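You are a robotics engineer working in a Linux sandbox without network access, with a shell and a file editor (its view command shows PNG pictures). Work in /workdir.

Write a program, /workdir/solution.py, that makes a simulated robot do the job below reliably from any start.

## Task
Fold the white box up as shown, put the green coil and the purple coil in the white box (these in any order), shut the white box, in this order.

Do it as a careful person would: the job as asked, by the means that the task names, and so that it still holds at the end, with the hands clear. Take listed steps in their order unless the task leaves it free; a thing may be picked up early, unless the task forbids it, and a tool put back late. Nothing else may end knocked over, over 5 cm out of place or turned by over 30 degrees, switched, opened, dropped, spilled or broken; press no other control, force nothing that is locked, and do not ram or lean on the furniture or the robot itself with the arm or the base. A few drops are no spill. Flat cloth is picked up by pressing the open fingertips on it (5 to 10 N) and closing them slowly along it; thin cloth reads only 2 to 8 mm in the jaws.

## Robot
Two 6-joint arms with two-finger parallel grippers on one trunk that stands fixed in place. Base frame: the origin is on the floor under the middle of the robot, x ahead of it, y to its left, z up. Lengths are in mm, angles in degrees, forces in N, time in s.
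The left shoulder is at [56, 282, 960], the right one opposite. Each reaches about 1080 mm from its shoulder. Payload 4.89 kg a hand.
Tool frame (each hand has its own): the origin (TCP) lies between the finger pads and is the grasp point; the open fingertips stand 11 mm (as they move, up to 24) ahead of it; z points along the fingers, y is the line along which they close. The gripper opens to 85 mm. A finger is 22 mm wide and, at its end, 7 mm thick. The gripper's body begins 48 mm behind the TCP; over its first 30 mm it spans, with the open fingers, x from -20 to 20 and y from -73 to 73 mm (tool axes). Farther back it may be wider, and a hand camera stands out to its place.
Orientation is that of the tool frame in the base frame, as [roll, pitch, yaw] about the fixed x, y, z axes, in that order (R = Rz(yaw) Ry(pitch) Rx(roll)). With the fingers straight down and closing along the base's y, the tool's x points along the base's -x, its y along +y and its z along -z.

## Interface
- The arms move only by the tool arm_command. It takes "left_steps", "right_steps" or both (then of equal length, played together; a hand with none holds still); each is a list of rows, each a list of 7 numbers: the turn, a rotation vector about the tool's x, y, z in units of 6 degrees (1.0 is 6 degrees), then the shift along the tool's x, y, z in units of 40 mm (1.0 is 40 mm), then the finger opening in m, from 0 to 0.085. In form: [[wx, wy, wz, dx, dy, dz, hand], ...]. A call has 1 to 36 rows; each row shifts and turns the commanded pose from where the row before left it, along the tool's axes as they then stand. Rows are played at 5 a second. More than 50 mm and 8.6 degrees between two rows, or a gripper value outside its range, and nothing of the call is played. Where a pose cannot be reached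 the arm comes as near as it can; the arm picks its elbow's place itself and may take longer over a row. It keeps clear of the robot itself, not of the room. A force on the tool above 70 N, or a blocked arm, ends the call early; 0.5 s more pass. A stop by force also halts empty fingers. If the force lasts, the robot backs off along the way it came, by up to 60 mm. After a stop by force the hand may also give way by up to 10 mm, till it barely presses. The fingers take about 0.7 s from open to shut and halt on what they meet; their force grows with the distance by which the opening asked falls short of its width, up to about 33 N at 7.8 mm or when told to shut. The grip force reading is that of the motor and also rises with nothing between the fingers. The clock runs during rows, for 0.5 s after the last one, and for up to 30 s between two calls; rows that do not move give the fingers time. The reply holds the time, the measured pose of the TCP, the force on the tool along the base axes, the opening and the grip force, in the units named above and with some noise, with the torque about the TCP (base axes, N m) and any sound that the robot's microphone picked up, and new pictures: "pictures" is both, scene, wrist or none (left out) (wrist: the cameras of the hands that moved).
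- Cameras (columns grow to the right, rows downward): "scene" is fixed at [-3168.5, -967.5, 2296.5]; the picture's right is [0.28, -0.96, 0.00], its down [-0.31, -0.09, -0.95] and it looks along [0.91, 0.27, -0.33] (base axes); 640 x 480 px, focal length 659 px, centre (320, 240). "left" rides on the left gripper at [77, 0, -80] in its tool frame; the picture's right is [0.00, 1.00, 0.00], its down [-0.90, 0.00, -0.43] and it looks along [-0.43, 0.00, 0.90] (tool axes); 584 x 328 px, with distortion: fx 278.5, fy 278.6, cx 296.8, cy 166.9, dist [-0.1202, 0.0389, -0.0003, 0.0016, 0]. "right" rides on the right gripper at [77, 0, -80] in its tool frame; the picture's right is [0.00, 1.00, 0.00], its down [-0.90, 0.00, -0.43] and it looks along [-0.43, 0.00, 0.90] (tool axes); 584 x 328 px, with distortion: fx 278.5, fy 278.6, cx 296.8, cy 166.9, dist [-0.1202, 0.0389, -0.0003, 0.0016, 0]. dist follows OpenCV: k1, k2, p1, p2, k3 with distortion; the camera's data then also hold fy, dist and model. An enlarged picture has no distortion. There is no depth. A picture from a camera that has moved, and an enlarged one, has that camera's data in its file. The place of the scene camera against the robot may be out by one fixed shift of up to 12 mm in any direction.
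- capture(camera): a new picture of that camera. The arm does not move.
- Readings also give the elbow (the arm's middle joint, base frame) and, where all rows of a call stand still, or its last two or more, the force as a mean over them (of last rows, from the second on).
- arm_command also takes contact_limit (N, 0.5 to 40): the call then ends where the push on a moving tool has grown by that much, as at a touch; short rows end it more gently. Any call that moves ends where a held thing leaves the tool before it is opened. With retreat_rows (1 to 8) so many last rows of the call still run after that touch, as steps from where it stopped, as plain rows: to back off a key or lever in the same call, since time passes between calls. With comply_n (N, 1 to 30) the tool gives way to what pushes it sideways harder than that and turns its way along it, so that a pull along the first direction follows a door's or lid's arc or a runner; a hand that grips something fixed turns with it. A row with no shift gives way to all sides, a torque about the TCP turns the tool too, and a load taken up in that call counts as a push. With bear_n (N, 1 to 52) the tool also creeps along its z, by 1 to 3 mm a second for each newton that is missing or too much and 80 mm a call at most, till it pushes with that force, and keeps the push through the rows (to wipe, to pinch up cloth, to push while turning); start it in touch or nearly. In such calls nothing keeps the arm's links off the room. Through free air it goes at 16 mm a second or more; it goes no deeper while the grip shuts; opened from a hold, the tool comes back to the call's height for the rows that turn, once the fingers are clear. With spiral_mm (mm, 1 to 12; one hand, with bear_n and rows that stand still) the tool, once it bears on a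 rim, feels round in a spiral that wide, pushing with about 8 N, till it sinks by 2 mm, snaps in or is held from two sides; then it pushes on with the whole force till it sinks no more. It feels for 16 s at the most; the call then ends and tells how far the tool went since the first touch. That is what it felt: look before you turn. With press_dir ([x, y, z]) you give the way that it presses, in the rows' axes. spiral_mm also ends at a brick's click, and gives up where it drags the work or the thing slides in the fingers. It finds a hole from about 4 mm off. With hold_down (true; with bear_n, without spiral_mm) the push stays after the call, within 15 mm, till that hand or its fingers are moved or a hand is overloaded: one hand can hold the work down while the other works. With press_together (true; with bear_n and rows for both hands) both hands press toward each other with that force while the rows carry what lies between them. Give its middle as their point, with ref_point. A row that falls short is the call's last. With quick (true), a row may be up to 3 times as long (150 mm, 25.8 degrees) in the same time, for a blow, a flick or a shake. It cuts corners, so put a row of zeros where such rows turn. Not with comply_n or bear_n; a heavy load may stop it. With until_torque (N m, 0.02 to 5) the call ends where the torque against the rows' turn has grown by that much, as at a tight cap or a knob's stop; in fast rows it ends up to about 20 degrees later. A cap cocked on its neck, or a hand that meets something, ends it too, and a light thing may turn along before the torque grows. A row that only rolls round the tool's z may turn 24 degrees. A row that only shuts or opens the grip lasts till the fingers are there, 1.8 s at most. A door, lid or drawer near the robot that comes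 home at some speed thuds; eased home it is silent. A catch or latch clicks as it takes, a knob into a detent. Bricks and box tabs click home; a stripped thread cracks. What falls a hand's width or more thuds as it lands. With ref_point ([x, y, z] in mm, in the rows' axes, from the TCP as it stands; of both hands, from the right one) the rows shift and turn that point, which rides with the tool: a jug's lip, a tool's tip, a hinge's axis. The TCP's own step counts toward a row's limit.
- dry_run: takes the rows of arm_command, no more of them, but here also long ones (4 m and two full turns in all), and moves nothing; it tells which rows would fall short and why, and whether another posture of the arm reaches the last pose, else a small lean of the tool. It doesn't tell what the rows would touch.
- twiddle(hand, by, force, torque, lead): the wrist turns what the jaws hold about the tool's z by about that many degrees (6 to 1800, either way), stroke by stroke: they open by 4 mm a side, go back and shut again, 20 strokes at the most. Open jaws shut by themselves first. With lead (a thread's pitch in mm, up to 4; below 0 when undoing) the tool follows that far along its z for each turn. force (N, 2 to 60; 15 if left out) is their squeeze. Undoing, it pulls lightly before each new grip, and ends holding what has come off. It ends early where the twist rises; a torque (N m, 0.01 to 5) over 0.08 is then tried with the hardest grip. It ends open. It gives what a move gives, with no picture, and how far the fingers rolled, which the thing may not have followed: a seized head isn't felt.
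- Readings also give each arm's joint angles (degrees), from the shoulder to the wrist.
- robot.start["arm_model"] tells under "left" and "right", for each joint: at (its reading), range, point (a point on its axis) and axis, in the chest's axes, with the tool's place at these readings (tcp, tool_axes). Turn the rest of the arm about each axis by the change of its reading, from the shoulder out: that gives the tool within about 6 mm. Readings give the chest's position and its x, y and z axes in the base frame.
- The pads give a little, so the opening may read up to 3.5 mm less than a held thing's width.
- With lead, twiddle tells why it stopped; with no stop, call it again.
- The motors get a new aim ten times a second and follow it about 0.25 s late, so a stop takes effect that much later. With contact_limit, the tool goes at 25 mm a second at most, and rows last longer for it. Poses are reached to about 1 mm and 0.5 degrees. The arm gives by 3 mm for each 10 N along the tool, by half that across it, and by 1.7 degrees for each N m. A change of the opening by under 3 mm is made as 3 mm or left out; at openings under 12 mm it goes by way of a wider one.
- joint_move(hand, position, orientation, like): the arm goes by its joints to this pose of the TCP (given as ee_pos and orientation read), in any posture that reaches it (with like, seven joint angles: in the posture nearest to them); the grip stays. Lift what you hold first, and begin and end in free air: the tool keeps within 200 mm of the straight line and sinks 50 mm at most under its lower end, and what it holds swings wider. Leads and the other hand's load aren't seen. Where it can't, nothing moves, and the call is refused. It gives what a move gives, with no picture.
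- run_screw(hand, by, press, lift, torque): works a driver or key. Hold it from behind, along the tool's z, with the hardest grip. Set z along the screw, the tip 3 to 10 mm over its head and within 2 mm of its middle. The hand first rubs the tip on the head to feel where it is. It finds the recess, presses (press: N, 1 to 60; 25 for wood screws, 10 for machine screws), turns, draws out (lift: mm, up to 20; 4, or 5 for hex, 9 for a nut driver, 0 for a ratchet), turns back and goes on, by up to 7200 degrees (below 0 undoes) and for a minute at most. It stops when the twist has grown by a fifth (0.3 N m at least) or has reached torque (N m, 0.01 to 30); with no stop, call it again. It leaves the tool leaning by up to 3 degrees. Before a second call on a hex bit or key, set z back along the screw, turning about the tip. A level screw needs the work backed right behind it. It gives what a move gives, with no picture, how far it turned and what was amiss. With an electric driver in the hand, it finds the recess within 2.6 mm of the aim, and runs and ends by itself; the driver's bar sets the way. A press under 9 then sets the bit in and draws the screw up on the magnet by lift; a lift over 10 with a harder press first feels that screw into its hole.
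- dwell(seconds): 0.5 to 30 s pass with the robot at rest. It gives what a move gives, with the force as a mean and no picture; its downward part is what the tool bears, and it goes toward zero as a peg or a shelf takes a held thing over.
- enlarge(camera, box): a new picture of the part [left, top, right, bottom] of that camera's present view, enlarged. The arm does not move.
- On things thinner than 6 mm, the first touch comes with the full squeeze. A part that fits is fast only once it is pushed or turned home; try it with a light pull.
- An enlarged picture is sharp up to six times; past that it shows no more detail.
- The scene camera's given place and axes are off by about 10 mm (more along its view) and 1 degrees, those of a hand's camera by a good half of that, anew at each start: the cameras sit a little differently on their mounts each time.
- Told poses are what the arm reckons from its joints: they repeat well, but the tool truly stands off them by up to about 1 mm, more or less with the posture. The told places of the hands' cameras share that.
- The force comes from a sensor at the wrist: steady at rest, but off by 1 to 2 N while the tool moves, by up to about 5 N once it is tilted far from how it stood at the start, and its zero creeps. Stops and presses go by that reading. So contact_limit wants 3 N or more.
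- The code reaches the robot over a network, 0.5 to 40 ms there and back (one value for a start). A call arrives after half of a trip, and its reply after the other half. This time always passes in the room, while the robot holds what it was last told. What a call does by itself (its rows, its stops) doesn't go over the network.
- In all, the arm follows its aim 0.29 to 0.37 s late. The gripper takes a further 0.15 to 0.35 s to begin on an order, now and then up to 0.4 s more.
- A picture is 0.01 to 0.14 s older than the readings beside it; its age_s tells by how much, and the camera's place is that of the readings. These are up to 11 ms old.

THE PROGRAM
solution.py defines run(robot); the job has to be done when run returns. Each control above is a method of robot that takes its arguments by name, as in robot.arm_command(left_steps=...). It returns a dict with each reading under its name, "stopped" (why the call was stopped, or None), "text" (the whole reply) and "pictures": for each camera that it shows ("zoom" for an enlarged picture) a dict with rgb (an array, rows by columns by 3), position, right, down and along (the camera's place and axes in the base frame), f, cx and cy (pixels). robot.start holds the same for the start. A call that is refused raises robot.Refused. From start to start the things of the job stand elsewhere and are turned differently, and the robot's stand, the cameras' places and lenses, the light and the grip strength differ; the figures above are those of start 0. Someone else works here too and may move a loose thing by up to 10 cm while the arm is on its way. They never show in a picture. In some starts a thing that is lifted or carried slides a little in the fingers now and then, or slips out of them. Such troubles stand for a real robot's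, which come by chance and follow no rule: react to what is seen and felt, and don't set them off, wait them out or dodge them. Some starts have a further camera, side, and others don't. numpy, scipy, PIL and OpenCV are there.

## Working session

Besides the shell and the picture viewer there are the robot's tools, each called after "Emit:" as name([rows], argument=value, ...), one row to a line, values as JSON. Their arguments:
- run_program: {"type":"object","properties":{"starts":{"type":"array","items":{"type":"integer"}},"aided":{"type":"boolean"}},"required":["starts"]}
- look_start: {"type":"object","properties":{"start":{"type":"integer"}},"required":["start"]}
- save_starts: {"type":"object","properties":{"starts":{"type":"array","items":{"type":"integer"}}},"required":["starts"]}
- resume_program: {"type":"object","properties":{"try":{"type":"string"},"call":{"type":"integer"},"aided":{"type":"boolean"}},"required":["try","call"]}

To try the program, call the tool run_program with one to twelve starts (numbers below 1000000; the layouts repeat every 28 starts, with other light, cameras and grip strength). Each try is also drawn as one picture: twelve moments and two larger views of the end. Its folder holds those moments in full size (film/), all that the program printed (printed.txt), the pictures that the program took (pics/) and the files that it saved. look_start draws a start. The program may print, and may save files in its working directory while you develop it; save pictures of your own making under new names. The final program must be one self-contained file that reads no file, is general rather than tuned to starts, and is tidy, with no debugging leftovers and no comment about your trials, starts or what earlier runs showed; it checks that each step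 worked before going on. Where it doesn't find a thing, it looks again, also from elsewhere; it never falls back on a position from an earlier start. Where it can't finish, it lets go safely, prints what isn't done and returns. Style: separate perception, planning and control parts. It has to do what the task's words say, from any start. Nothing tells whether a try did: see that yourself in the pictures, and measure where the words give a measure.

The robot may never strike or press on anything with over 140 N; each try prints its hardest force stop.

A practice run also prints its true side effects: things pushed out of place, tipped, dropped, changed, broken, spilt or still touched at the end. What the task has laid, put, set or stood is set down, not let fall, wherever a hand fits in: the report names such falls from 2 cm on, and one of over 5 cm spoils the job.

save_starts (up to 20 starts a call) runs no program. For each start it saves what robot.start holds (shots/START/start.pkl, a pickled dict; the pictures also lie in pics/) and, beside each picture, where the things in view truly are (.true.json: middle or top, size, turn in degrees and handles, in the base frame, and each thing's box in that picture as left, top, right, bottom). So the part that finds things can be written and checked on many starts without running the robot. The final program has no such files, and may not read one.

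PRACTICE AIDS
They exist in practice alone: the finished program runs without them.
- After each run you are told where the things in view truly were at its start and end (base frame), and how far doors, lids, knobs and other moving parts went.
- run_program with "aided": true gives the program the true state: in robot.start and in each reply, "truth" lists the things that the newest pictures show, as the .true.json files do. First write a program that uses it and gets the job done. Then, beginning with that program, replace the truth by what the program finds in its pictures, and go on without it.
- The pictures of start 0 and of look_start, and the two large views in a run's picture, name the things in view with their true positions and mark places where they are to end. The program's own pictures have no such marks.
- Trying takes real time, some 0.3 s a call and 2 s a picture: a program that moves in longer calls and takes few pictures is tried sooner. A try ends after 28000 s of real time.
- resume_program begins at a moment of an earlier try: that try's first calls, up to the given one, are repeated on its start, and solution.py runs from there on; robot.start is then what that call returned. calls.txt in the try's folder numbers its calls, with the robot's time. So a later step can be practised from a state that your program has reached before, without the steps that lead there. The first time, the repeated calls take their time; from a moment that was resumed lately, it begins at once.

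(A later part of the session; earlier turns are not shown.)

View /workdir/pics/a.png

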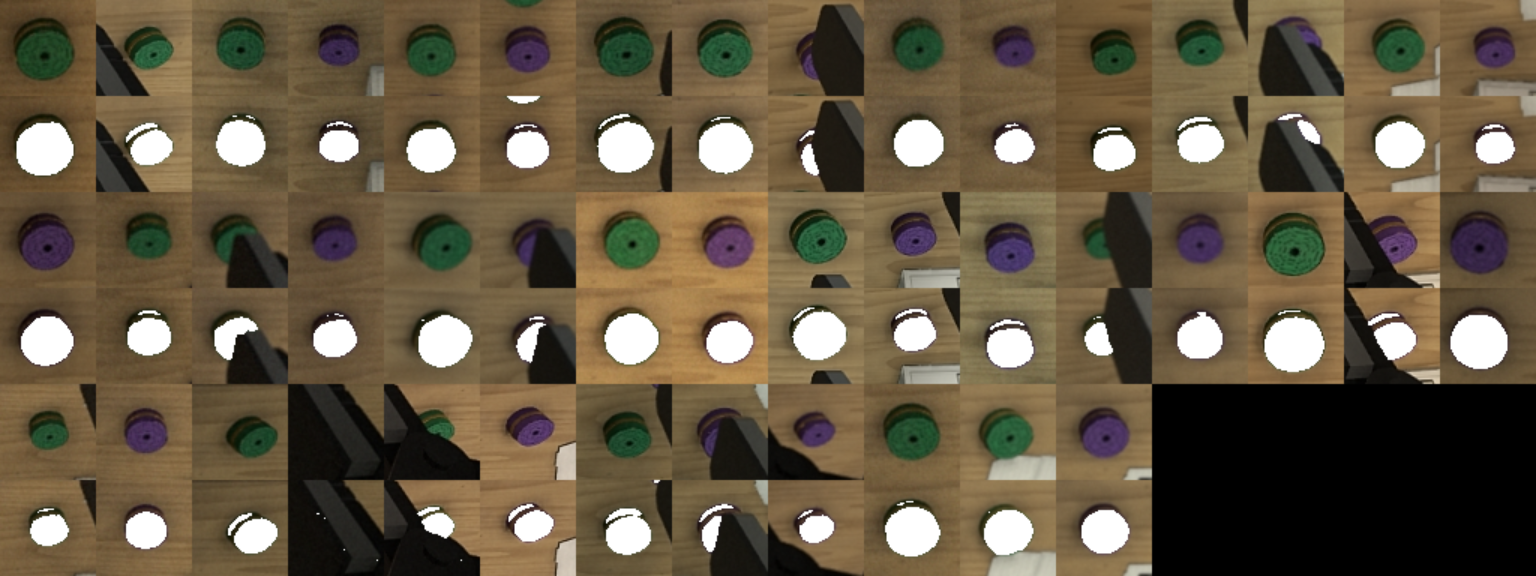

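```bash
cd /workdir && for r in 014 015 016 017 018 019 020 021 022 034 035 036; do echo "## $r: $(head -1 runs/${r}_start2/calls.txt | cut -c1-60) n=$(wc -l < runs/${r}_start2/calls.txt)"; sed -n '/^def run/,$p' runs/${r}_start2/solution.py | tail -n +2 | cut -c1-260; done
```

```text
## 014: 1 0.0 s capture n=136
    j=Job(robot); j.locate()
    for su in (-1,):
        j.hold('right',j.P(-su*20,-20),-j.V,35)
        e=j.U*su
        j.lift('left',j.P(su*76.5,0),e,51.5,table=su>0); j.locate('lifted')
        j.push('left',j.P(su*76.5,45),e,51.5,20,138); j.locate('side')
        for a in (138,138,138,155,170):
            j.push('left',j.P(su*76.5,45),e,51.5,55,a,again=True); j.locate('side')
        j.up('left')
        j.up('right')
    j.hold('right',j.P(0,-20),-j.V,35)
    j.ear('left',1,1,160,75); j.locate('ear')
    j.ear('left',-1,1,170,85); j.locate('ear')
    j.up('right'); j.park('right')
    j.hold('left',j.P(0,20),j.V,30)
    j.ear('right',1,-1,170,75); j.locate('ear')
    j.ear('right',-1,-1,160,85); j.locate('ear')
## 015: 1 0.0 s capture n=137
    j=Job(robot); j.locate()
    for su in (1,-1):
        j.hold('right',j.P(-su*20,-20),-j.V,35)
        e=j.U*su
        j.lift('left',j.P(su*76.5,0),e,51.5,table=su>0); j.locate('lifted')
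        j.push('left',j.P(su*76.5,45),e,51.5,20,140)
        for a in (140,140):
            j.push('left',j.P(su*76.5,45),e,51.5,55,a,again=True)
        j.up('left'); j.locate('side')
    j.hold('right',j.P(0,-20),-j.V,35,15)
    j.ear('left',1,1,162); j.locate('ear')
    j.ear('left',-1,1,162); j.locate('ear')
    j.up('right'); j.park('right')
    j.hold('left',j.P(0,20),j.V,30)
    j.ear('right',1,-1,162); j.locate('ear')
    j.ear('right',-1,-1,162); j.locate('ear')
    j.lift('right',j.P(0,-131.2),-j.V,53.8); j.locate('lifted')
    j.raise_front('right'); j.locate('raised')
    j.roll('right'); j.locate('rolled')
## 016: 1 0.0 s capture n=142
    j=Job(robot); j.locate()
    t=np.radians(78); ax=j.D(np.cos(t),0,np.sin(t)); n=j.D(-np.sin(t),0,np.cos(t)); t=np.radians(-40); m=-j.V*np.sin(t)-n*np.cos(t)
    R=frame(-(ax+.14*m),j.V); j.b.go(right=[(A(806,-15,840),R,0),(A(792,-15,771),R,0)],dry=True)
    j.ear('right',1,-1,162); j.locate('ear')
    j.ear('right',-1,-1,162); j.locate('ear')
    j.lift('right',j.P(0,-131.2),-j.V,53.8); j.locate('lifted')
    j.raise_front('right'); j.locate('raised')
    j.roll('right'); j.locate('rolled')
## 017: 1 0.0 s capture n=142
    j=Job(robot); j.locate()
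    j.roll('right'); j.locate('rolled')
## 018: 1 0.0 s capture n=144
    j=Job(robot); j.locate(); s=j; h='right'; su,sv=-1,-1
    t=np.radians(72); ax=s.D(su*np.cos(t),0,np.sin(t)); n=s.D(-su*np.sin(t),0,np.cos(t))
    H=s.P(su*76.5,sv*73.2,1.5)
    e=s.V*sv; R=frame(-ax,s.V); hull=HULL@R.T
    def pt(a,side=1):
        t=np.radians(a); d=e*np.cos(t)+n*np.sin(t); m=side*(e*np.sin(t)-n*np.cos(t))
        return (H+ax*12+d*44+m*(1.5+(-hull@m).max())-R[:,2]*24.5,R,0)
    p=pt(60); s.mv(h,[(p[0]+70*Z,p[1],0),p],tag='by ear')
    def cyc(a,dw):
        s.mv(h,[pt(x) for x in np.linspace(60,a,10)],hold=2,tag='ear'); s.b.look(tag='max')
        if dw:
            s.b.r=robot.dwell(seconds=dw); s.b.show('dwell',[h])
        s.mv(h,[pt(x) for x in np.linspace(a,60,10)],tag='ease'); s.b.look(tag='res')
    cyc(158,0); cyc(158,30); cyc(158,30); cyc(158,0)
    robot.dwell(seconds=30); s.b.look(tag='later')
    s.up(h); p=pt(120,-1); s.mv(h,[(p[0]+70*Z,p[1],0),p],tag='by ear')
    for a in (85,75,65):
        s.mv(h,[pt(x,-1) for x in np.linspace(120,a,6)],hold=2,tag='rev'); s.b.look(tag='min')
        s.mv(h,[pt(x,-1) for x in np.linspace(a,120,6)],tag='ease'); s.b.look(tag='res')
    s.up(h); p=pt(50); s.mv(h,[(p[0]+70*Z,p[1],0),p],tag='by ear')
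    cyc(100,0); cyc(120,0)
## 019: 1 0.0 s capture n=132
    j=Job(robot); j.locate()
    for su in (1,-1):
        j.hold('right',j.P(-su*20,-20),-j.V,35)
        e=j.U*su
        j.lift('left',j.P(su*76.5,0),e,51.5,table=su>0); j.locate('lifted')
        j.push('left',j.P(su*76.5,45),e,51.5,20,156)
        j.up('left'); j.locate('side')
    j.hold('right',j.P(0,-20),-j.V,35,15)
    j.ear('left',1,1,162)
    j.ear('left',-1,1,162); j.locate('ear')
    j.up('right'); j.park('right')
    j.hold('left',j.P(0,20),j.V,30)
    j.ear('right',1,-1,162)
    j.ear('right',-1,-1,162); j.locate('ear')
    j.lift('right',j.P(0,-131.2),-j.V,53.8); j.locate('lifted')
    j.raise_front('right'); j.locate('raised')
    j.roll('right'); j.locate('rolled')
## 020: 1 0.0 s capture n=148
    j=Job(robot); j.locate(); s=j; b=j.b
    s.up('left',110)
    R=frame(-Z*np.cos(np.radians(40))-s.V*np.sin(np.radians(40))-s.U*.15,s.V); T=R@A(0,0,24.5)
    at=s.P(42,-69,58)
    b.go(left=[(at+40*Z-T,R,0),(at+8*Z-T,R,0)],dry=True)
    s.mv('left',[(at+40*Z-T,R,0),(at+8*Z-T,R,0)],tag='hover '); b.look()
    for n in (5,12,25,40):
        s.mv('left',b.cmd['left']+(0,),tag='press',bear_n=n,hold=8,hold_down=True,press_dir=[float(x) for x in R.T@-Z]); b.look()
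    s.mv('right',b.cmd['right']+(0,),hold=5,tag='squeeze'); b.look()
    s.mv('right',b.cmd['right']+(30,),hold=5,tag='open'); b.look()
    s.up('left',110); b.look()
    s.up('right',150); b.look()
    log(b.r['text'][-600:])
## 021: 1 0.0 s capture n=146
    j=Job(robot); j.locate(); s=j; b=j.b
    s.up('left',110)
    R=frame(-Z*np.cos(np.radians(40))-s.V*np.sin(np.radians(40))-s.U*.15,s.V); T=R@A(0,0,24.5)
    at=s.P(42,-79,58)
    s.mv('left',[(at+40*Z-T,R,0),(at+8*Z-T,R,0)],tag='hover '); b.look()
    for n in (5,12,25,40):
        s.mv('left',b.cmd['left']+(0,),tag='press',bear_n=n,hold=8,hold_down=True,press_dir=[float(x) for x in R.T@-Z]); b.look()
    s.mv('right',b.cmd['right']+(0,),hold=5,tag='squeeze'); b.look()
    s.mv('right',b.cmd['right']+(30,),hold=5,tag='open'); b.look()
    s.up('left',110); b.look()
    s.up('right',150); b.look()
## 022: 1 0.0 s capture n=141
    j=Job(robot); j.locate(); s=j; b=j.b
    s.up('left',130)
    R=frame(-Z,s.U); R=R if R[:,0]@s.V>0 else frame(-Z,-s.U)
    at=s.P(0,76,54+11)
    s.mv('left',[(at+70*Z,R,85),(at+8*Z,R,85)],tag='hover '); b.look()
    s.mv('left',b.cmd['left']+(85,),tag='press',bear_n=8,hold=6); b.look()
    s.mv('left',b.cmd['left']+(74,),tag='press',bear_n=20,hold=8,hold_down=True); b.look()
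    j.locate()
    j.roll('right'); j.locate('rolled')
## 034: 1 0.0 s capture n=173
    j=Job(robot); j.locate(); s=j; b=j.b; h='right'
    R=b.cmd[h][1]; pd=[float(x) for x in R.T@-Z]; p=b.cmd[h][0]
    s.mv(h,(p-25*Z,R,14),tag='repress',hold=6,step=4); b.look()
    for k in range(4):
        s.sync('left'); s.mv('left',(b.cmd['left'][0]+3.5*Z,b.cmd['left'][1],None),tag='leftup',hold=4); b.look()
        if 'click' in b.r['text']: return
    s.mv('left',(b.cmd['left'][0],b.cmd['left'][1],85),tag='leftopen',hold=4); b.look()
    for k in range(2):
        s.mv(h,(p,R,14),tag='release',hold=2,step=8); b.look()
        s.mv(h,(p-25*Z,R,14),tag='repress',hold=6,step=4); b.look()
## 035: 1 0.0 s capture n=172
    j=Job(robot); j.locate(); s=j; b=j.b; h='left'
    for k in('left','right'): s.mv(k,b.cmd[k]+(85 if k=='left' else 30,),hold=3); s.up(k,130)
    s.park('right')
    s.mv(h,s.view(h,s.P(0,-70,45),s.D(0,-1,-1.1),210,s.V+Z),tag='view',hold=2)
    s.zoom(h,s.P(-68,-72,50),20,'z0');s.zoom(h,s.P(68,-72,50),20,'z1');s.zoom(h,s.P(-42,-70,5),30,'z2');s.zoom(h,s.P(42,-70,5),30,'z3')
## 036: 1 0.0 s capture n=188
    j=Job(robot); j.locate(); s=j; b=j.b; h='left'
    R=frame(-Z,s.U); R=R if R[:,0]@s.V>0 else frame(-Z,-s.U)
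    at=lambda w:(s.P(0,-68,w)-R@A(0,0,24.5),R,0)
    s.mv(h,[at(90),at(60)],hold=4,tag='o')
    for w in (52,48,44,40,36,32,28):
        s.mv(h,at(w),hold=4,tag='p%d'%w,step=2); b.look('left')
        if 'click' in b.r['text']: break
    s.mv(h,at(100),hold=4,tag='up'); b.look('left')
```

```bash
cd /workdir && grep -h "LOOK\|roll\|raise\|bear\|squeeze" runs/019_start2/log.txt runs/022_start2/log.txt runs/036_start2/log.txt | cut -c1-150 | tail -62
```

```text
bear t=155 L p[670.8, 113.3, 764.5] e[0.0, 0.0, 0.0] F[-9.3, 1.5, 36.1] o0.0 | oF[0.3, -0.1, 0.0] 
  LOOK ear 671,80,741 y-1 t0 ls84 rs82 lfe85 rfe84 lbe84 rbe84
  LOOK lifted 671,81,741 y-1 t0 ls84 rs82 lfe85 rfe84 lbe84 rbe84 iw17
raise t=201 R p[668.0, -78.3, 791.4] e[-0.2, -0.5, 0.3] F[0.0, -4.1, 0.3] o34.5 | oF[-2.8, 2.4, 35.1] 
  LOOK  672,81,741 y-1 t0 ls84 rs82 lfe85 rfe84 lbe84 rbe84 fw2 wt7 iw31
raise t=204 R p[668.5, -47.4, 834.2] e[-0.3, 0.0, -0.3] F[0.5, -2.5, -0.9] o34.0 | oF[-2.8, 2.3, 35.0] 
  LOOK  672,81,741 y-1 t0 ls84 rs82 lfe85 rfe84 lbe84 rbe84 fw30 wt10 iw34
raise t=206 R p[668.5, -5.7, 856.7] e[-1.0, -0.2, 0.1] F[-1.1, -2.8, 0.7] o34.0 | oF[-2.5, 2.2, 34.8] 
  LOOK  672,81,741 y-1 t0 ls84 rs82 lfe85 rfe84 lbe84 rbe84 fw60 wt9 iw33
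raise t=209 R p[669.4, 44.2, 853.8] e[-1.0, 0.0, -0.2] F[-0.2, -3.7, 0.9] o34.5 | oF[-2.5, 2.2, 35.0] 
  LOOK  672,81,741 y-1 t0 ls84 rs82 lfe91 rfe91 lbe84 rbe84 fw91 wt10 iw34
raise t=211 R p[669.3, 52.4, 846.1] e[-1.2, -0.1, 1.6] F[0.8, -3.5, 2.4] o34.5 | oF[-2.2, 2.3, 34.9] 
  LOOK  672,81,741 y-1 t0 ls84 rs82 lfe101 rfe98 lbe84 rbe84 fw91 wt16 iw44
  LOOK  672,81,741 y-1 t0 ls84 rs82 lfe85 rfe84 lbe84 rbe84 fw40 wt2 iw20
  LOOK raised 672,81,741 y-1 t0 ls84 rs82 lfe85 rfe84 lbe84 rbe84 fw40 wt2 iw20
roll90 t=224 R p[670.5, 10.9, 803.5] e[-0.3, -0.6, 1.6] F[-0.5, -3.4, 2.4] o51.3 | oF[-1.8, 2.0, 34.9] 
  LOOK  672,81,741 y-1 t0 ls83 rs82 lfe104 rfe100 lbe84 rbe84 fw92 wt35 iw50
roll110 t=226 R p[670.3, 10.2, 792.9] e[-0.5, -0.2, 2.7] F[0.0, -2.0, 5.9] o49.2 | oF[-1.5, 1.9, 34.6] 
  LOOK  672,81,741 y-1 t0 ls83 rs82 lfe99 rfe97 lbe84 rbe84 fw91 wt30 iw72
roll130 t=228 R p[670.7, 10.8, 791.3] e[0.0, 0.0, 0.0] F[-0.5, -0.8, 2.4] o38.0 | oF[-1.7, 2.0, 34.8] stopped in row 7 (right hand): the held thing le
roll130 t=230 R p[670.5, 10.2, 789.9] e[-0.3, 0.0, 1.3] F[-0.9, -0.6, 3.5] o38.0 | oF[-1.5, 1.8, 34.8] 
  LOOK  672,81,741 y-1 t0 ls84 rs84 lfe92 rfe92 lbe84 rbe84 fw90 wt33 iw93
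roll150 t=232 R p[670.6, 10.9, 789.9] e[-0.2, 1.5, 2.4] F[-2.0, 0.2, 6.8] o29.2 | oF[-1.3, 1.6, 34.6] 
  LOOK  672,81,741 y-1 t0 ls85 rs85 lfe90 rfe90 lbe84 rbe84 fw89 wt34 iw107
roll165 t=234 R p[670.7, 10.0, 788.4] e[-0.0, 1.2, 2.1] F[-0.4, 2.2, 4.4] o21.6 | oF[-1.3, 1.4, 34.6] 
  LOOK  672,81,741 y-1 t0 ls86 rs86 lfe90 rfe90 lbe84 rbe84 fw89 wt41 iw115
roll176 t=236 R p[670.8, 9.0, 786.3] e[0.1, 0.8, 0.6] F[-0.1, 0.5, 3.3] o13.6 | oF[-1.2, 1.1, 34.6] 
  LOOK  672,81,741 y-1 t0 ls87 rs87 lfe90 rfe90 lbe84 rbe84 fw90 wt48 iw122
squeeze t=238 R p[670.6, 7.6, 785.6] e[-0.1, -0.3, 0.1] F[2.9, -0.1, 1.6] o9.2 | oF[-1.5, 1.3, 34.8] 
  LOOK  672,81,741 y-1 t0 ls88 rs88 lfe90 rfe90 lbe84 rbe84 fw90 wt58 iw121
  LOOK  672,81,741 y-1 t0 ls88 rs88 lfe90 rfe90 lbe84 rbe84 fw89 wt46 iw113
  LOOK rolled 672,81,741 y-1 t0 ls88 rs87 lfe86 rfe85 lbe84 rbe84 fw52 wt28 iw70
  LOOK  672,81,741 y-1 t0 ls84 rs82 lfe85 rfe84 lbe84 rbe84 fw40 wt2 iw20
  LOOK  672,81,742 y-1 t0 ls84 rs82 lfe85 rfe84 lbe84 rbe84 fw40 wt2 iw20
  LOOK  672,81,741 y-1 t0 ls87 rs86 lfe85 rfe84 lbe84 rbe84 fw40 wt2 iw20
  LOOK  672,81,741 y-1 t0 ls92 rs92 lfe88 rfe88 lbe84 rbe84 fw40 wt2 iw20
  LOOK  672,81,741 y-1 t0 ls92 rs92 lfe88 rfe88 lbe84 rbe84 fw40 wt2 iw20
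roll90 t=235 R p[671.2, 10.5, 803.2] e[0.4, -1.0, 1.3] F[-0.8, -3.2, 3.1] o51.5 | oF[-2.2, 1.2, 19.9] 
  LOOK  672,81,741 y-1 t0 ls92 rs92 lfe90 rfe90 lbe84 rbe84 fw90 wt36 iw51
roll110 t=238 R p[671.3, 10.3, 790.6] e[0.5, -0.1, 0.4] F[0.9, -0.2, 3.3] o48.8 | oF[-2.1, 0.8, 19.9] 
  LOOK  672,81,741 y-1 t0 ls92 rs92 lfe90 rfe90 lbe84 rbe84 fw90 wt49 iw58
roll130 t=240 R p[670.9, 10.5, 790.2] e[0.0, 0.0, 0.0] F[0.1, -0.1, 0.7] o38.0 | oF[-1.9, 1.1, 19.8] stopped in row 7 (right hand): the held thing lef
roll130 t=241 R p[671.3, 10.6, 790.1] e[0.5, 0.4, 1.5] F[-1.7, -0.8, 3.0] o38.0 | oF[-1.9, 0.9, 19.6] 
  LOOK  673,81,741 y-1 t0 ls92 rs92 lfe90 rfe90 lbe84 rbe84 fw90 wt53 iw72
roll150 t=243 R p[671.1, 9.6, 788.7] e[0.3, 0.2, 1.2] F[0.5, 0.3, 3.4] o26.9 | oF[-1.8, 0.7, 19.7] 
  LOOK  673,81,741 y-1 t0 ls92 rs92 lfe90 rfe90 lbe84 rbe84 fw90 wt53 iw94
roll165 t=245 R p[671.1, 8.9, 787.0] e[0.4, 0.1, 0.7] F[1.8, 0.0, 1.9] o18.4 | oF[-1.9, 0.7, 20.0] 
  LOOK  673,81,741 y-1 t0 ls92 rs92 lfe90 rfe90 lbe85 rbe84 fw90 wt55 iw107
roll176 t=247 R p[671.1, 8.3, 786.2] e[0.4, 0.1, 0.5] F[1.5, 0.1, 2.0] o12.9 | oF[-1.7, 0.5, 19.8] 
  LOOK  673,80,741 y-1 t0 ls92 rs92 lfe90 rfe90 lbe85 rbe84 fw90 wt55 iw117
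squeeze t=249 R p[671.0, 7.3, 785.6] e[0.3, -0.6, 0.1] F[1.7, -0.6, 1.6] o9.2 | oF[-1.4, 0.3, 19.9] 
  LOOK  673,80,741 y-1 t0 ls92 rs92 lfe90 rfe90 lbe85 rbe84 fw91 wt58 iw122
  LOOK  673,80,741 y-1 t0 ls92 rs92 lfe90 rfe90 lbe85 rbe84 fw89 wt49 iw110
  LOOK rolled 673,80,742 y-1 t0 ls92 rs92 lfe90 rfe90 lbe85 rbe84 fw88 wt46 iw99
  LOOK  673,80,742 y-1 t0 ls91.7 rs91.7 lfe90 rfe90 lbe84 rbe83 fw89.8 wt69.8 iw109.0
  LOOK  673,80,742 y-1 t0 ls91.7 rs91.7 rfe90 lbe84 rbe83 fw89.8 wt69.6 iw109.1
  LOOK  673,80,742 y-1 t0 ls91.7 rs91.7 rfe90 lbe84 rbe83 fw89.7 wt70.5 iw108.3
  LOOK  674,80,742 y-1 t0 ls91.7 rs91.7 rfe90 lbe84 rbe83 fw89.6 wt71.7 iw107.1
  LOOK  674,80,742 y-1 t0 ls91.7 rs91.7 rfe90 lbe84 rbe83 fw89.6 wt72.5 iw106.3
  LOOK  674,80,742 y-1 t0 ls91.7 rs91.7 rfe90 lbe84 rbe83 fw89.5 wt73.2 iw105.7
  LOOK  675,79,743 y-1 t1 ls91.4 rs91.3 rfe90 lbe84 rbe83 fw89.5 wt94.3 iw86.2
  LOOK  674,80,742 y-1 t0 ls91.4 rs91.3 rfe90 lbe84 rbe83 fw89.5 wt93.0 iw86.2
```

```bash
cd /workdir && ls -la . src dev old && cat mk.sh last.sh && cat src/a_geometry.py src/b_control.py
```

```text
.:
total 80
drwxr-xr-x 10 agent agent  4096 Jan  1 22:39 .
drwxr-xr-x 22 root  root   4096 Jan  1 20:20 ..
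drwxr-xr-x  2 agent agent  4096 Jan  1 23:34 __pycache__
drwxr-xr-x  2 agent agent  4096 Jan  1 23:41 dev
-rwxr-xr-x  1 agent agent   137 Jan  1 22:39 last.sh
-rwxr-xr-x  1 agent agent   128 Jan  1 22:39 mk.sh
drwxr-xr-x  2 agent agent  4096 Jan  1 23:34 old
drwxr-xr-x  2 agent agent  4096 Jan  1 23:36 pics
drwxr-xr-x 52 agent agent  4096 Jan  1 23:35 runs
-rw-r--r--  1 agent agent   710 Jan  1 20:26 sheet.py
drwxr-xr-x 30 agent agent  4096 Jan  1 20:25 shots
-rw-r--r--  1 agent agent 23929 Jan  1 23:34 solution.py
drwxr-xr-x  2 agent agent  4096 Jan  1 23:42 src
drwxr-xr-x  3 agent agent  4096 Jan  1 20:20 start0

dev:
total 40
drwxr-xr-x  2 agent agent 4096 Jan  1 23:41 .
drwxr-xr-x 10 agent agent 4096 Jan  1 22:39 ..
-rw-r--r--  1 agent agent 2311 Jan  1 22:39 clear.py
-rw-r--r--  1 agent agent 2265 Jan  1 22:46 debug.py
-rw-r--r--  1 agent agent 1244 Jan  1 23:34 e.py
-rw-r--r--  1 agent agent 3449 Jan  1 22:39 model.py
-rw-r--r--  1 agent agent  439 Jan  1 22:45 off.py
-rw-r--r--  1 agent agent 1081 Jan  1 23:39 t1.py
-rw-r--r--  1 agent agent 2373 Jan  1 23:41 t2.py
-rw-r--r--  1 agent agent 1209 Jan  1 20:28 top.py

old:
total 40
drwxr-xr-x  2 agent agent  4096 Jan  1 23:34 .
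drwxr-xr-x 10 agent agent  4096 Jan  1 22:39 ..
-rw-r--r--  1 agent agent   485 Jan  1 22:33 e.py
-rw-r--r--  1 agent agent  1407 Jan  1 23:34 e_shut.py
-rw-r--r--  1 agent agent  8245 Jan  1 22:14 lib.py
-rw-r--r--  1 agent agent 10161 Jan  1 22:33 sk.py

src:
total 44
drwxr-xr-x  2 agent agent  4096 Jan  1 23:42 .
drwxr-xr-x 10 agent agent  4096 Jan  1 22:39 ..
-rw-r--r--  1 agent agent  6096 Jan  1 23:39 a_geometry.py
-rw-r--r--  1 agent agent  5242 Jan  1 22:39 b_control.py
-rw-r--r--  1 agent agent 11787 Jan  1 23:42 c_perception.py
-rw-r--r--  1 agent agent  6400 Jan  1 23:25 d_skills.py
#!/bin/bash
cat src/*.py dev/model.py dev/clear.py dev/debug.py ${1:-dev/e.py} > solution.py; python3 -m py_compile solution.py
#!/bin/bash
d=$(ls -d runs/* | sort -V | tail -1); echo $d; grep -vE "^(rise|set_grip|${2:-zzz}):.*\] *$" $d/log.txt | cut -c1-${1:-170}
"""Fold a mailer box from its flat blank, put two coils in it and shut it.

Parts: geometry (box and hand), control (arm motion), perception (pictures),
skills (single handgrips) and the plan that strings them together.
Lengths are in mm, angles in degrees, forces in N.
"""
import re
from collections import namedtuple

import cv2
import numpy as np
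from scipy.optimize import least_squares
from scipy.spatial.transform import Rotation

# ---------------------------------------------------------------- geometry

X, Y, Z = np.eye(3)
Pose = namedtuple("Pose", "p R grip")


class Failure(Exception):
    """A step that did not work."""


def vec(*values):
    return np.array(values, float)


def unit(v):
    return v / np.linalg.norm(v)


def sin(degrees):
    return np.sin(np.radians(degrees))


def cos(degrees):
    return np.cos(np.radians(degrees))


def turn(axis, degrees):
    return Rotation.from_rotvec(unit(axis) * np.radians(degrees)).as_matrix()


def tool_axes(along, camera_side):
    """Tool axes with the fingers along one direction and the camera toward another."""
    z = unit(along)
    x = unit(camera_side - (camera_side @ z) * z)
    return np.column_stack([x, np.cross(z, x), z])


def leaning(toward, degrees):
    """Direction of the fingers of a hand that leans from the upright toward a side."""
    return -Z * cos(degrees) - unit(toward) * sin(degrees)


def finger_reach(grip):
    """How far the fingertips stand ahead of the TCP at an opening."""
    return 11 + 57.15 * (np.sqrt(1 - (grip / 114.3 - 0.0924) ** 2) - 0.759)


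def tips_at(point, R, grip=0):
    """The pose that puts the middle between the fingertips on a point."""
    return Pose(point - R[:, 2] * finger_reach(grip), R, grip)


def shifted(pose, by, grip=None):
    return Pose(pose.p + by, pose.R, pose.grip if grip is None else grip)


# Outline of the shut fingers in tool axes, from the middle of their tips.
FINGER_HULL = np.array([(sx * x, sy * y, -z) for sx in (1, -1) for sy in (1, -1) for z in range(0, 37, 2)
                        for x, y in ((11, 6.5), (8, np.interp(z, [0, 4, 8.5, 30], [6.5, 11, 13, 13.5])))])


def touching(point, normal, R):
    """The pose in which the shut fingers touch a face at a point, from the side of its normal."""
    hull = FINGER_HULL @ R.T
    depth = hull @ normal
    nearest = hull[depth < depth.min() + 0.2]
    reach = nearest @ R[:, 2]
    return tips_at(point - nearest[reach > reach.max() - 0.1].mean(axis=0), R)


def hand_spheres(pose):
    """Spheres (centre, radius) that cover a hand."""
    tip, half = finger_reach(pose.grip), pose.grip / 2
    local = [(0, 0, -z, 45) for z in range(90, 290, 30)]
    for side in (1, -1):
        local += [(x, side * (half + 6), tip - z, 10) for x in (-6, 6) for z in range(5, 46, 10)]
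        local += [(0, side * y, -z, 20) for y, z in ((half + 12, 30), (half / 2 + 30, 50), (50, 68), (20, 55))]
    local = np.array(local)
    return pose.p + local[:, :3] @ pose.R.T, local[:, 3]


class BoxFrame:
    """The box on the table: origin under the base's middle, v toward the lid, w up."""

    def __init__(self, x, y, z, yaw):
        self.origin, self.yaw = vec(x, y, z), (yaw + 180) % 360 - 180
        self.axes = turn(Z, yaw)
        self.U, self.V = self.axes[:, 0], self.axes[:, 1]

    def way(self, u, v, w=0):
        return self.axes @ vec(u, v, w)

    def at(self, u, v, w=0):
        return self.origin + self.way(u, v, w)


def cut_blank():
    """The panels of the blank by name, each hinged on an earlier one, in the box's (u, v)."""
    def both_halves(*half):
        return [*half, *[(-u, v) for u, v in reversed(half)]]

    panels = {
        "base": (None, (0, 0), (0, 1), both_halves((76.5, -76.5), (76.5, 76.5))),
        "front wall": ("base", (0, -76.5), (0, -1), both_halves((77.8, -127.8), (77.8, -76.5))),
        "wall top": ("front wall", (0, -127.8), (0, -1), both_halves((73.5, -134.6), (73.7, -127.8))),
        "inner wall": ("wall top", (0, -134.6), (0, -1),
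                       both_halves((24.5, -182.7), (26.5, -185.5), (57, -185.5), (59, -182.7), (70.7, -182.7),
                                   (73.5, -134.6))),
        "back wall": ("base", (0, 76.5), (0, 1), both_halves((76.5, 76.5), (76.5, 127.7))),
        "lid": ("back wall", (0, 127.7), (0, 1), both_halves((72.7, 127.7), (72.7, 270.5))),
        "flap": ("lid", (0, 270.5), (0, 1), both_halves((67.3, 270.5), (55.5, 312.8))),
    }
    for name, a in (("near", -1), ("far", 1)):
        side = [(76.5, -73.4), (127.4, -73.4), (127.4, 73.4), (76.5, 73.4)]
        panels[f"{name} side"] = ("base", (76.5 * a, 0), (a, 0), [(a * u, v) for u, v in side])
        ear = [(79.4, 73.4), (125.4, 73.4), (125.4, 112.2), (115.5, 131.8), (79.4, 131.8)]
        for end, b in (("front", -1), ("back", 1)):
            panels[f"{name} {end} ear"] = (f"{name} side", (0, 73.2 * b), (0, b), [(a * u, b * v) for u, v in ear])
        wing = [(72, 134), (80, 135.4), (89, 141), (97.7, 150.5), (106.3, 164), (114.8, 181), (114.8, 247), (72, 263.2)]
        panels[f"{name} wing"] = ("lid", (72 * a, 0), (a, 0), [(a * u, v) for u, v in wing])
    return {name: Panel(parent, vec(*hinge, 1.5), vec(*outward, 0), np.array([(u, v, 1.5) for u, v in corners]))
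            for name, (parent, hinge, outward, corners) in panels.items()}


Panel = namedtuple("Panel", "parent hinge outward corners")
PANELS = cut_blank()
BLANK_MIDDLE = 63  # v of the middle of the flat blank


def panel_places(box, folds):
    """For each panel the turn and shift that take it from the flat blank to its place in the room."""
    places = {None: (box.axes, box.origin)}
    for name, panel in PANELS.items():
        R, p = places[panel.parent]
        if folds.get(name):
            fold = turn(np.cross(panel.outward, Z), folds[name])
            R, p = R @ fold, p + R @ (panel.hinge - fold @ panel.hinge)
        places[name] = R, p
    return places


def panel_corners(box, folds):
    places = panel_places(box, folds)
    return [panel.corners @ places[name][0].T + places[name][1] for name, panel in PANELS.items()]

# ----------------------------------------------------------------- control

HANDS = ("left", "right")
ROWS_PER_CALL = 36


class Arms:
    """Moves the hands along paths of base-frame poses and keeps the latest readings."""

    def __init__(self, robot):
        self.robot = robot
        self.readings = robot.start
        self.aim = {hand: self.pose(hand) for hand in HANDS}
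        self.sounds = ""

    def pose(self, hand):
        R = Rotation.from_euler("xyz", self.readings[hand + "_orientation"], degrees=True).as_matrix()
        return Pose(vec(*self.readings[hand + "_ee_pos"]), R, self.opening(hand))

    def opening(self, hand):
        return float(np.clip(self.readings[hand + "_opening"], 0, 85))

    def force(self, hand):
        return vec(*self.readings.get(hand + "_mean force", self.readings[hand + "_wrist_force"]))

    def resync(self, hand):
        """Takes the measured pose as the commanded one, as it is in free air or after a stop."""
        self.aim[hand] = self.pose(hand)._replace(grip=self.aim[hand].grip)

    def wait(self, seconds):
        self.note(self.robot.dwell(seconds=seconds))

    def note(self, reply):
        self.readings = reply
        self.sounds += " " + str(reply.get("heard") or "")

    @staticmethod
    def subdivide(start, path, step, swing):
        """The path cut into steps of at most so many mm and degrees."""
        poses = []
        for goal in path:
            rotation = Rotation.from_matrix(start.R.T @ goal.R).as_rotvec()
            size = max(np.linalg.norm(goal.p - start.p) / step, np.degrees(np.linalg.norm(rotation)) / swing)
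            count = max(1, int(np.ceil(size - 1e-6)))
            for t in np.arange(1, count + 1) / count:
                poses.append(Pose(start.p + t * (goal.p - start.p),
                                  start.R @ Rotation.from_rotvec(t * rotation).as_matrix(), goal.grip))
            start = goal
        return poses

    @staticmethod
    def rows(start, poses):
        rows = []
        for pose in poses:
            rotation = np.degrees(Rotation.from_matrix(start.R.T @ pose.R).as_rotvec()) / 6
            shift = start.R.T @ (pose.p - start.p) / 40
            rows.append([float(x) for x in (*rotation, *shift, np.clip(pose.grip, 0, 85) / 1000)])
            start = pose
        return rows

    def move(self, hand, *path, step=30, swing=6, settle=0, **options):
        """Follows the path. Returns why it was stopped, or None.

        The robot also stops when it believes that a held thing has left the fingers,
        which card sliding along them sets off; the rest of the path is then played on.
        """
        poses = self.subdivide(self.aim[hand], path, step, swing)
        poses += [poses[-1]] * settle
        for _ in range(20):
            part = poses[:ROWS_PER_CALL]
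            self.note(self.robot.arm_command(**{hand + "_steps": self.rows(self.aim[hand], part)}, **options))
            self.aim[hand] = part[-1]
            stopped, done = self.readings["stopped"], len(part)
            if stopped:
                for each in HANDS:
                    self.resync(each)
                if "held thing" not in stopped:
                    return stopped
                row = re.search(r"row (\d+)", stopped)
                done = min(int(row.group(1)), len(poses) - 1) if row else 0
            poses = self.subdivide(self.aim[hand], poses[done:], 45, 8)
            if not poses:
                return None
        raise Failure(f"the {hand} hand keeps being stopped")

    def go(self, hand, *path, **options):
        """A move that must not be stopped."""
        stopped = self.move(hand, *path, **options)
        if stopped:
            raise Failure(f"the {hand} hand was stopped: {stopped}")

    def arrive(self, hand, *path, **options):
        """A move through free air whose end is checked and trimmed."""
        self.go(hand, *path, **options)
        goal = path[-1]
        for _ in range(3):
            pose = self.pose(hand)
            error = np.linalg.norm(pose.p - goal.p) + 100 * Rotation.from_matrix(pose.R.T @ goal.R).magnitude()
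            if error < 2.5:
                return
            self.resync(hand)
            self.go(hand, goal, settle=2)
        if error > 8:
            raise Failure(f"the {hand} hand cannot reach {np.round(goal.p)}")

    def set_grip(self, hand, grip):
        self.go(hand, self.aim[hand]._replace(grip=grip), settle=3)

    def press(self, hand, newtons, *path, keep=False, **options):
        """Bears down with a force, on the spot or along a path; with keep, the push stays on."""
        aim = self.aim[hand]
        options.setdefault("settle", 0 if path else 7)
        if keep:
            options["hold_down"] = True
        self.go(hand, *(path or [aim]), bear_n=newtons, press_dir=[float(x) for x in aim.R.T @ -Z], **options)
        self.resync(hand)

    def rise(self, hand, height):
        """Lifts the hand straight up till its TCP is at least at a height."""
        for _ in range(2):
            self.resync(hand)
            missing = height - self.aim[hand].p[2]
            if missing > 5:
                self.go(hand, shifted(self.aim[hand], missing * Z))
        self.resync(hand)
```

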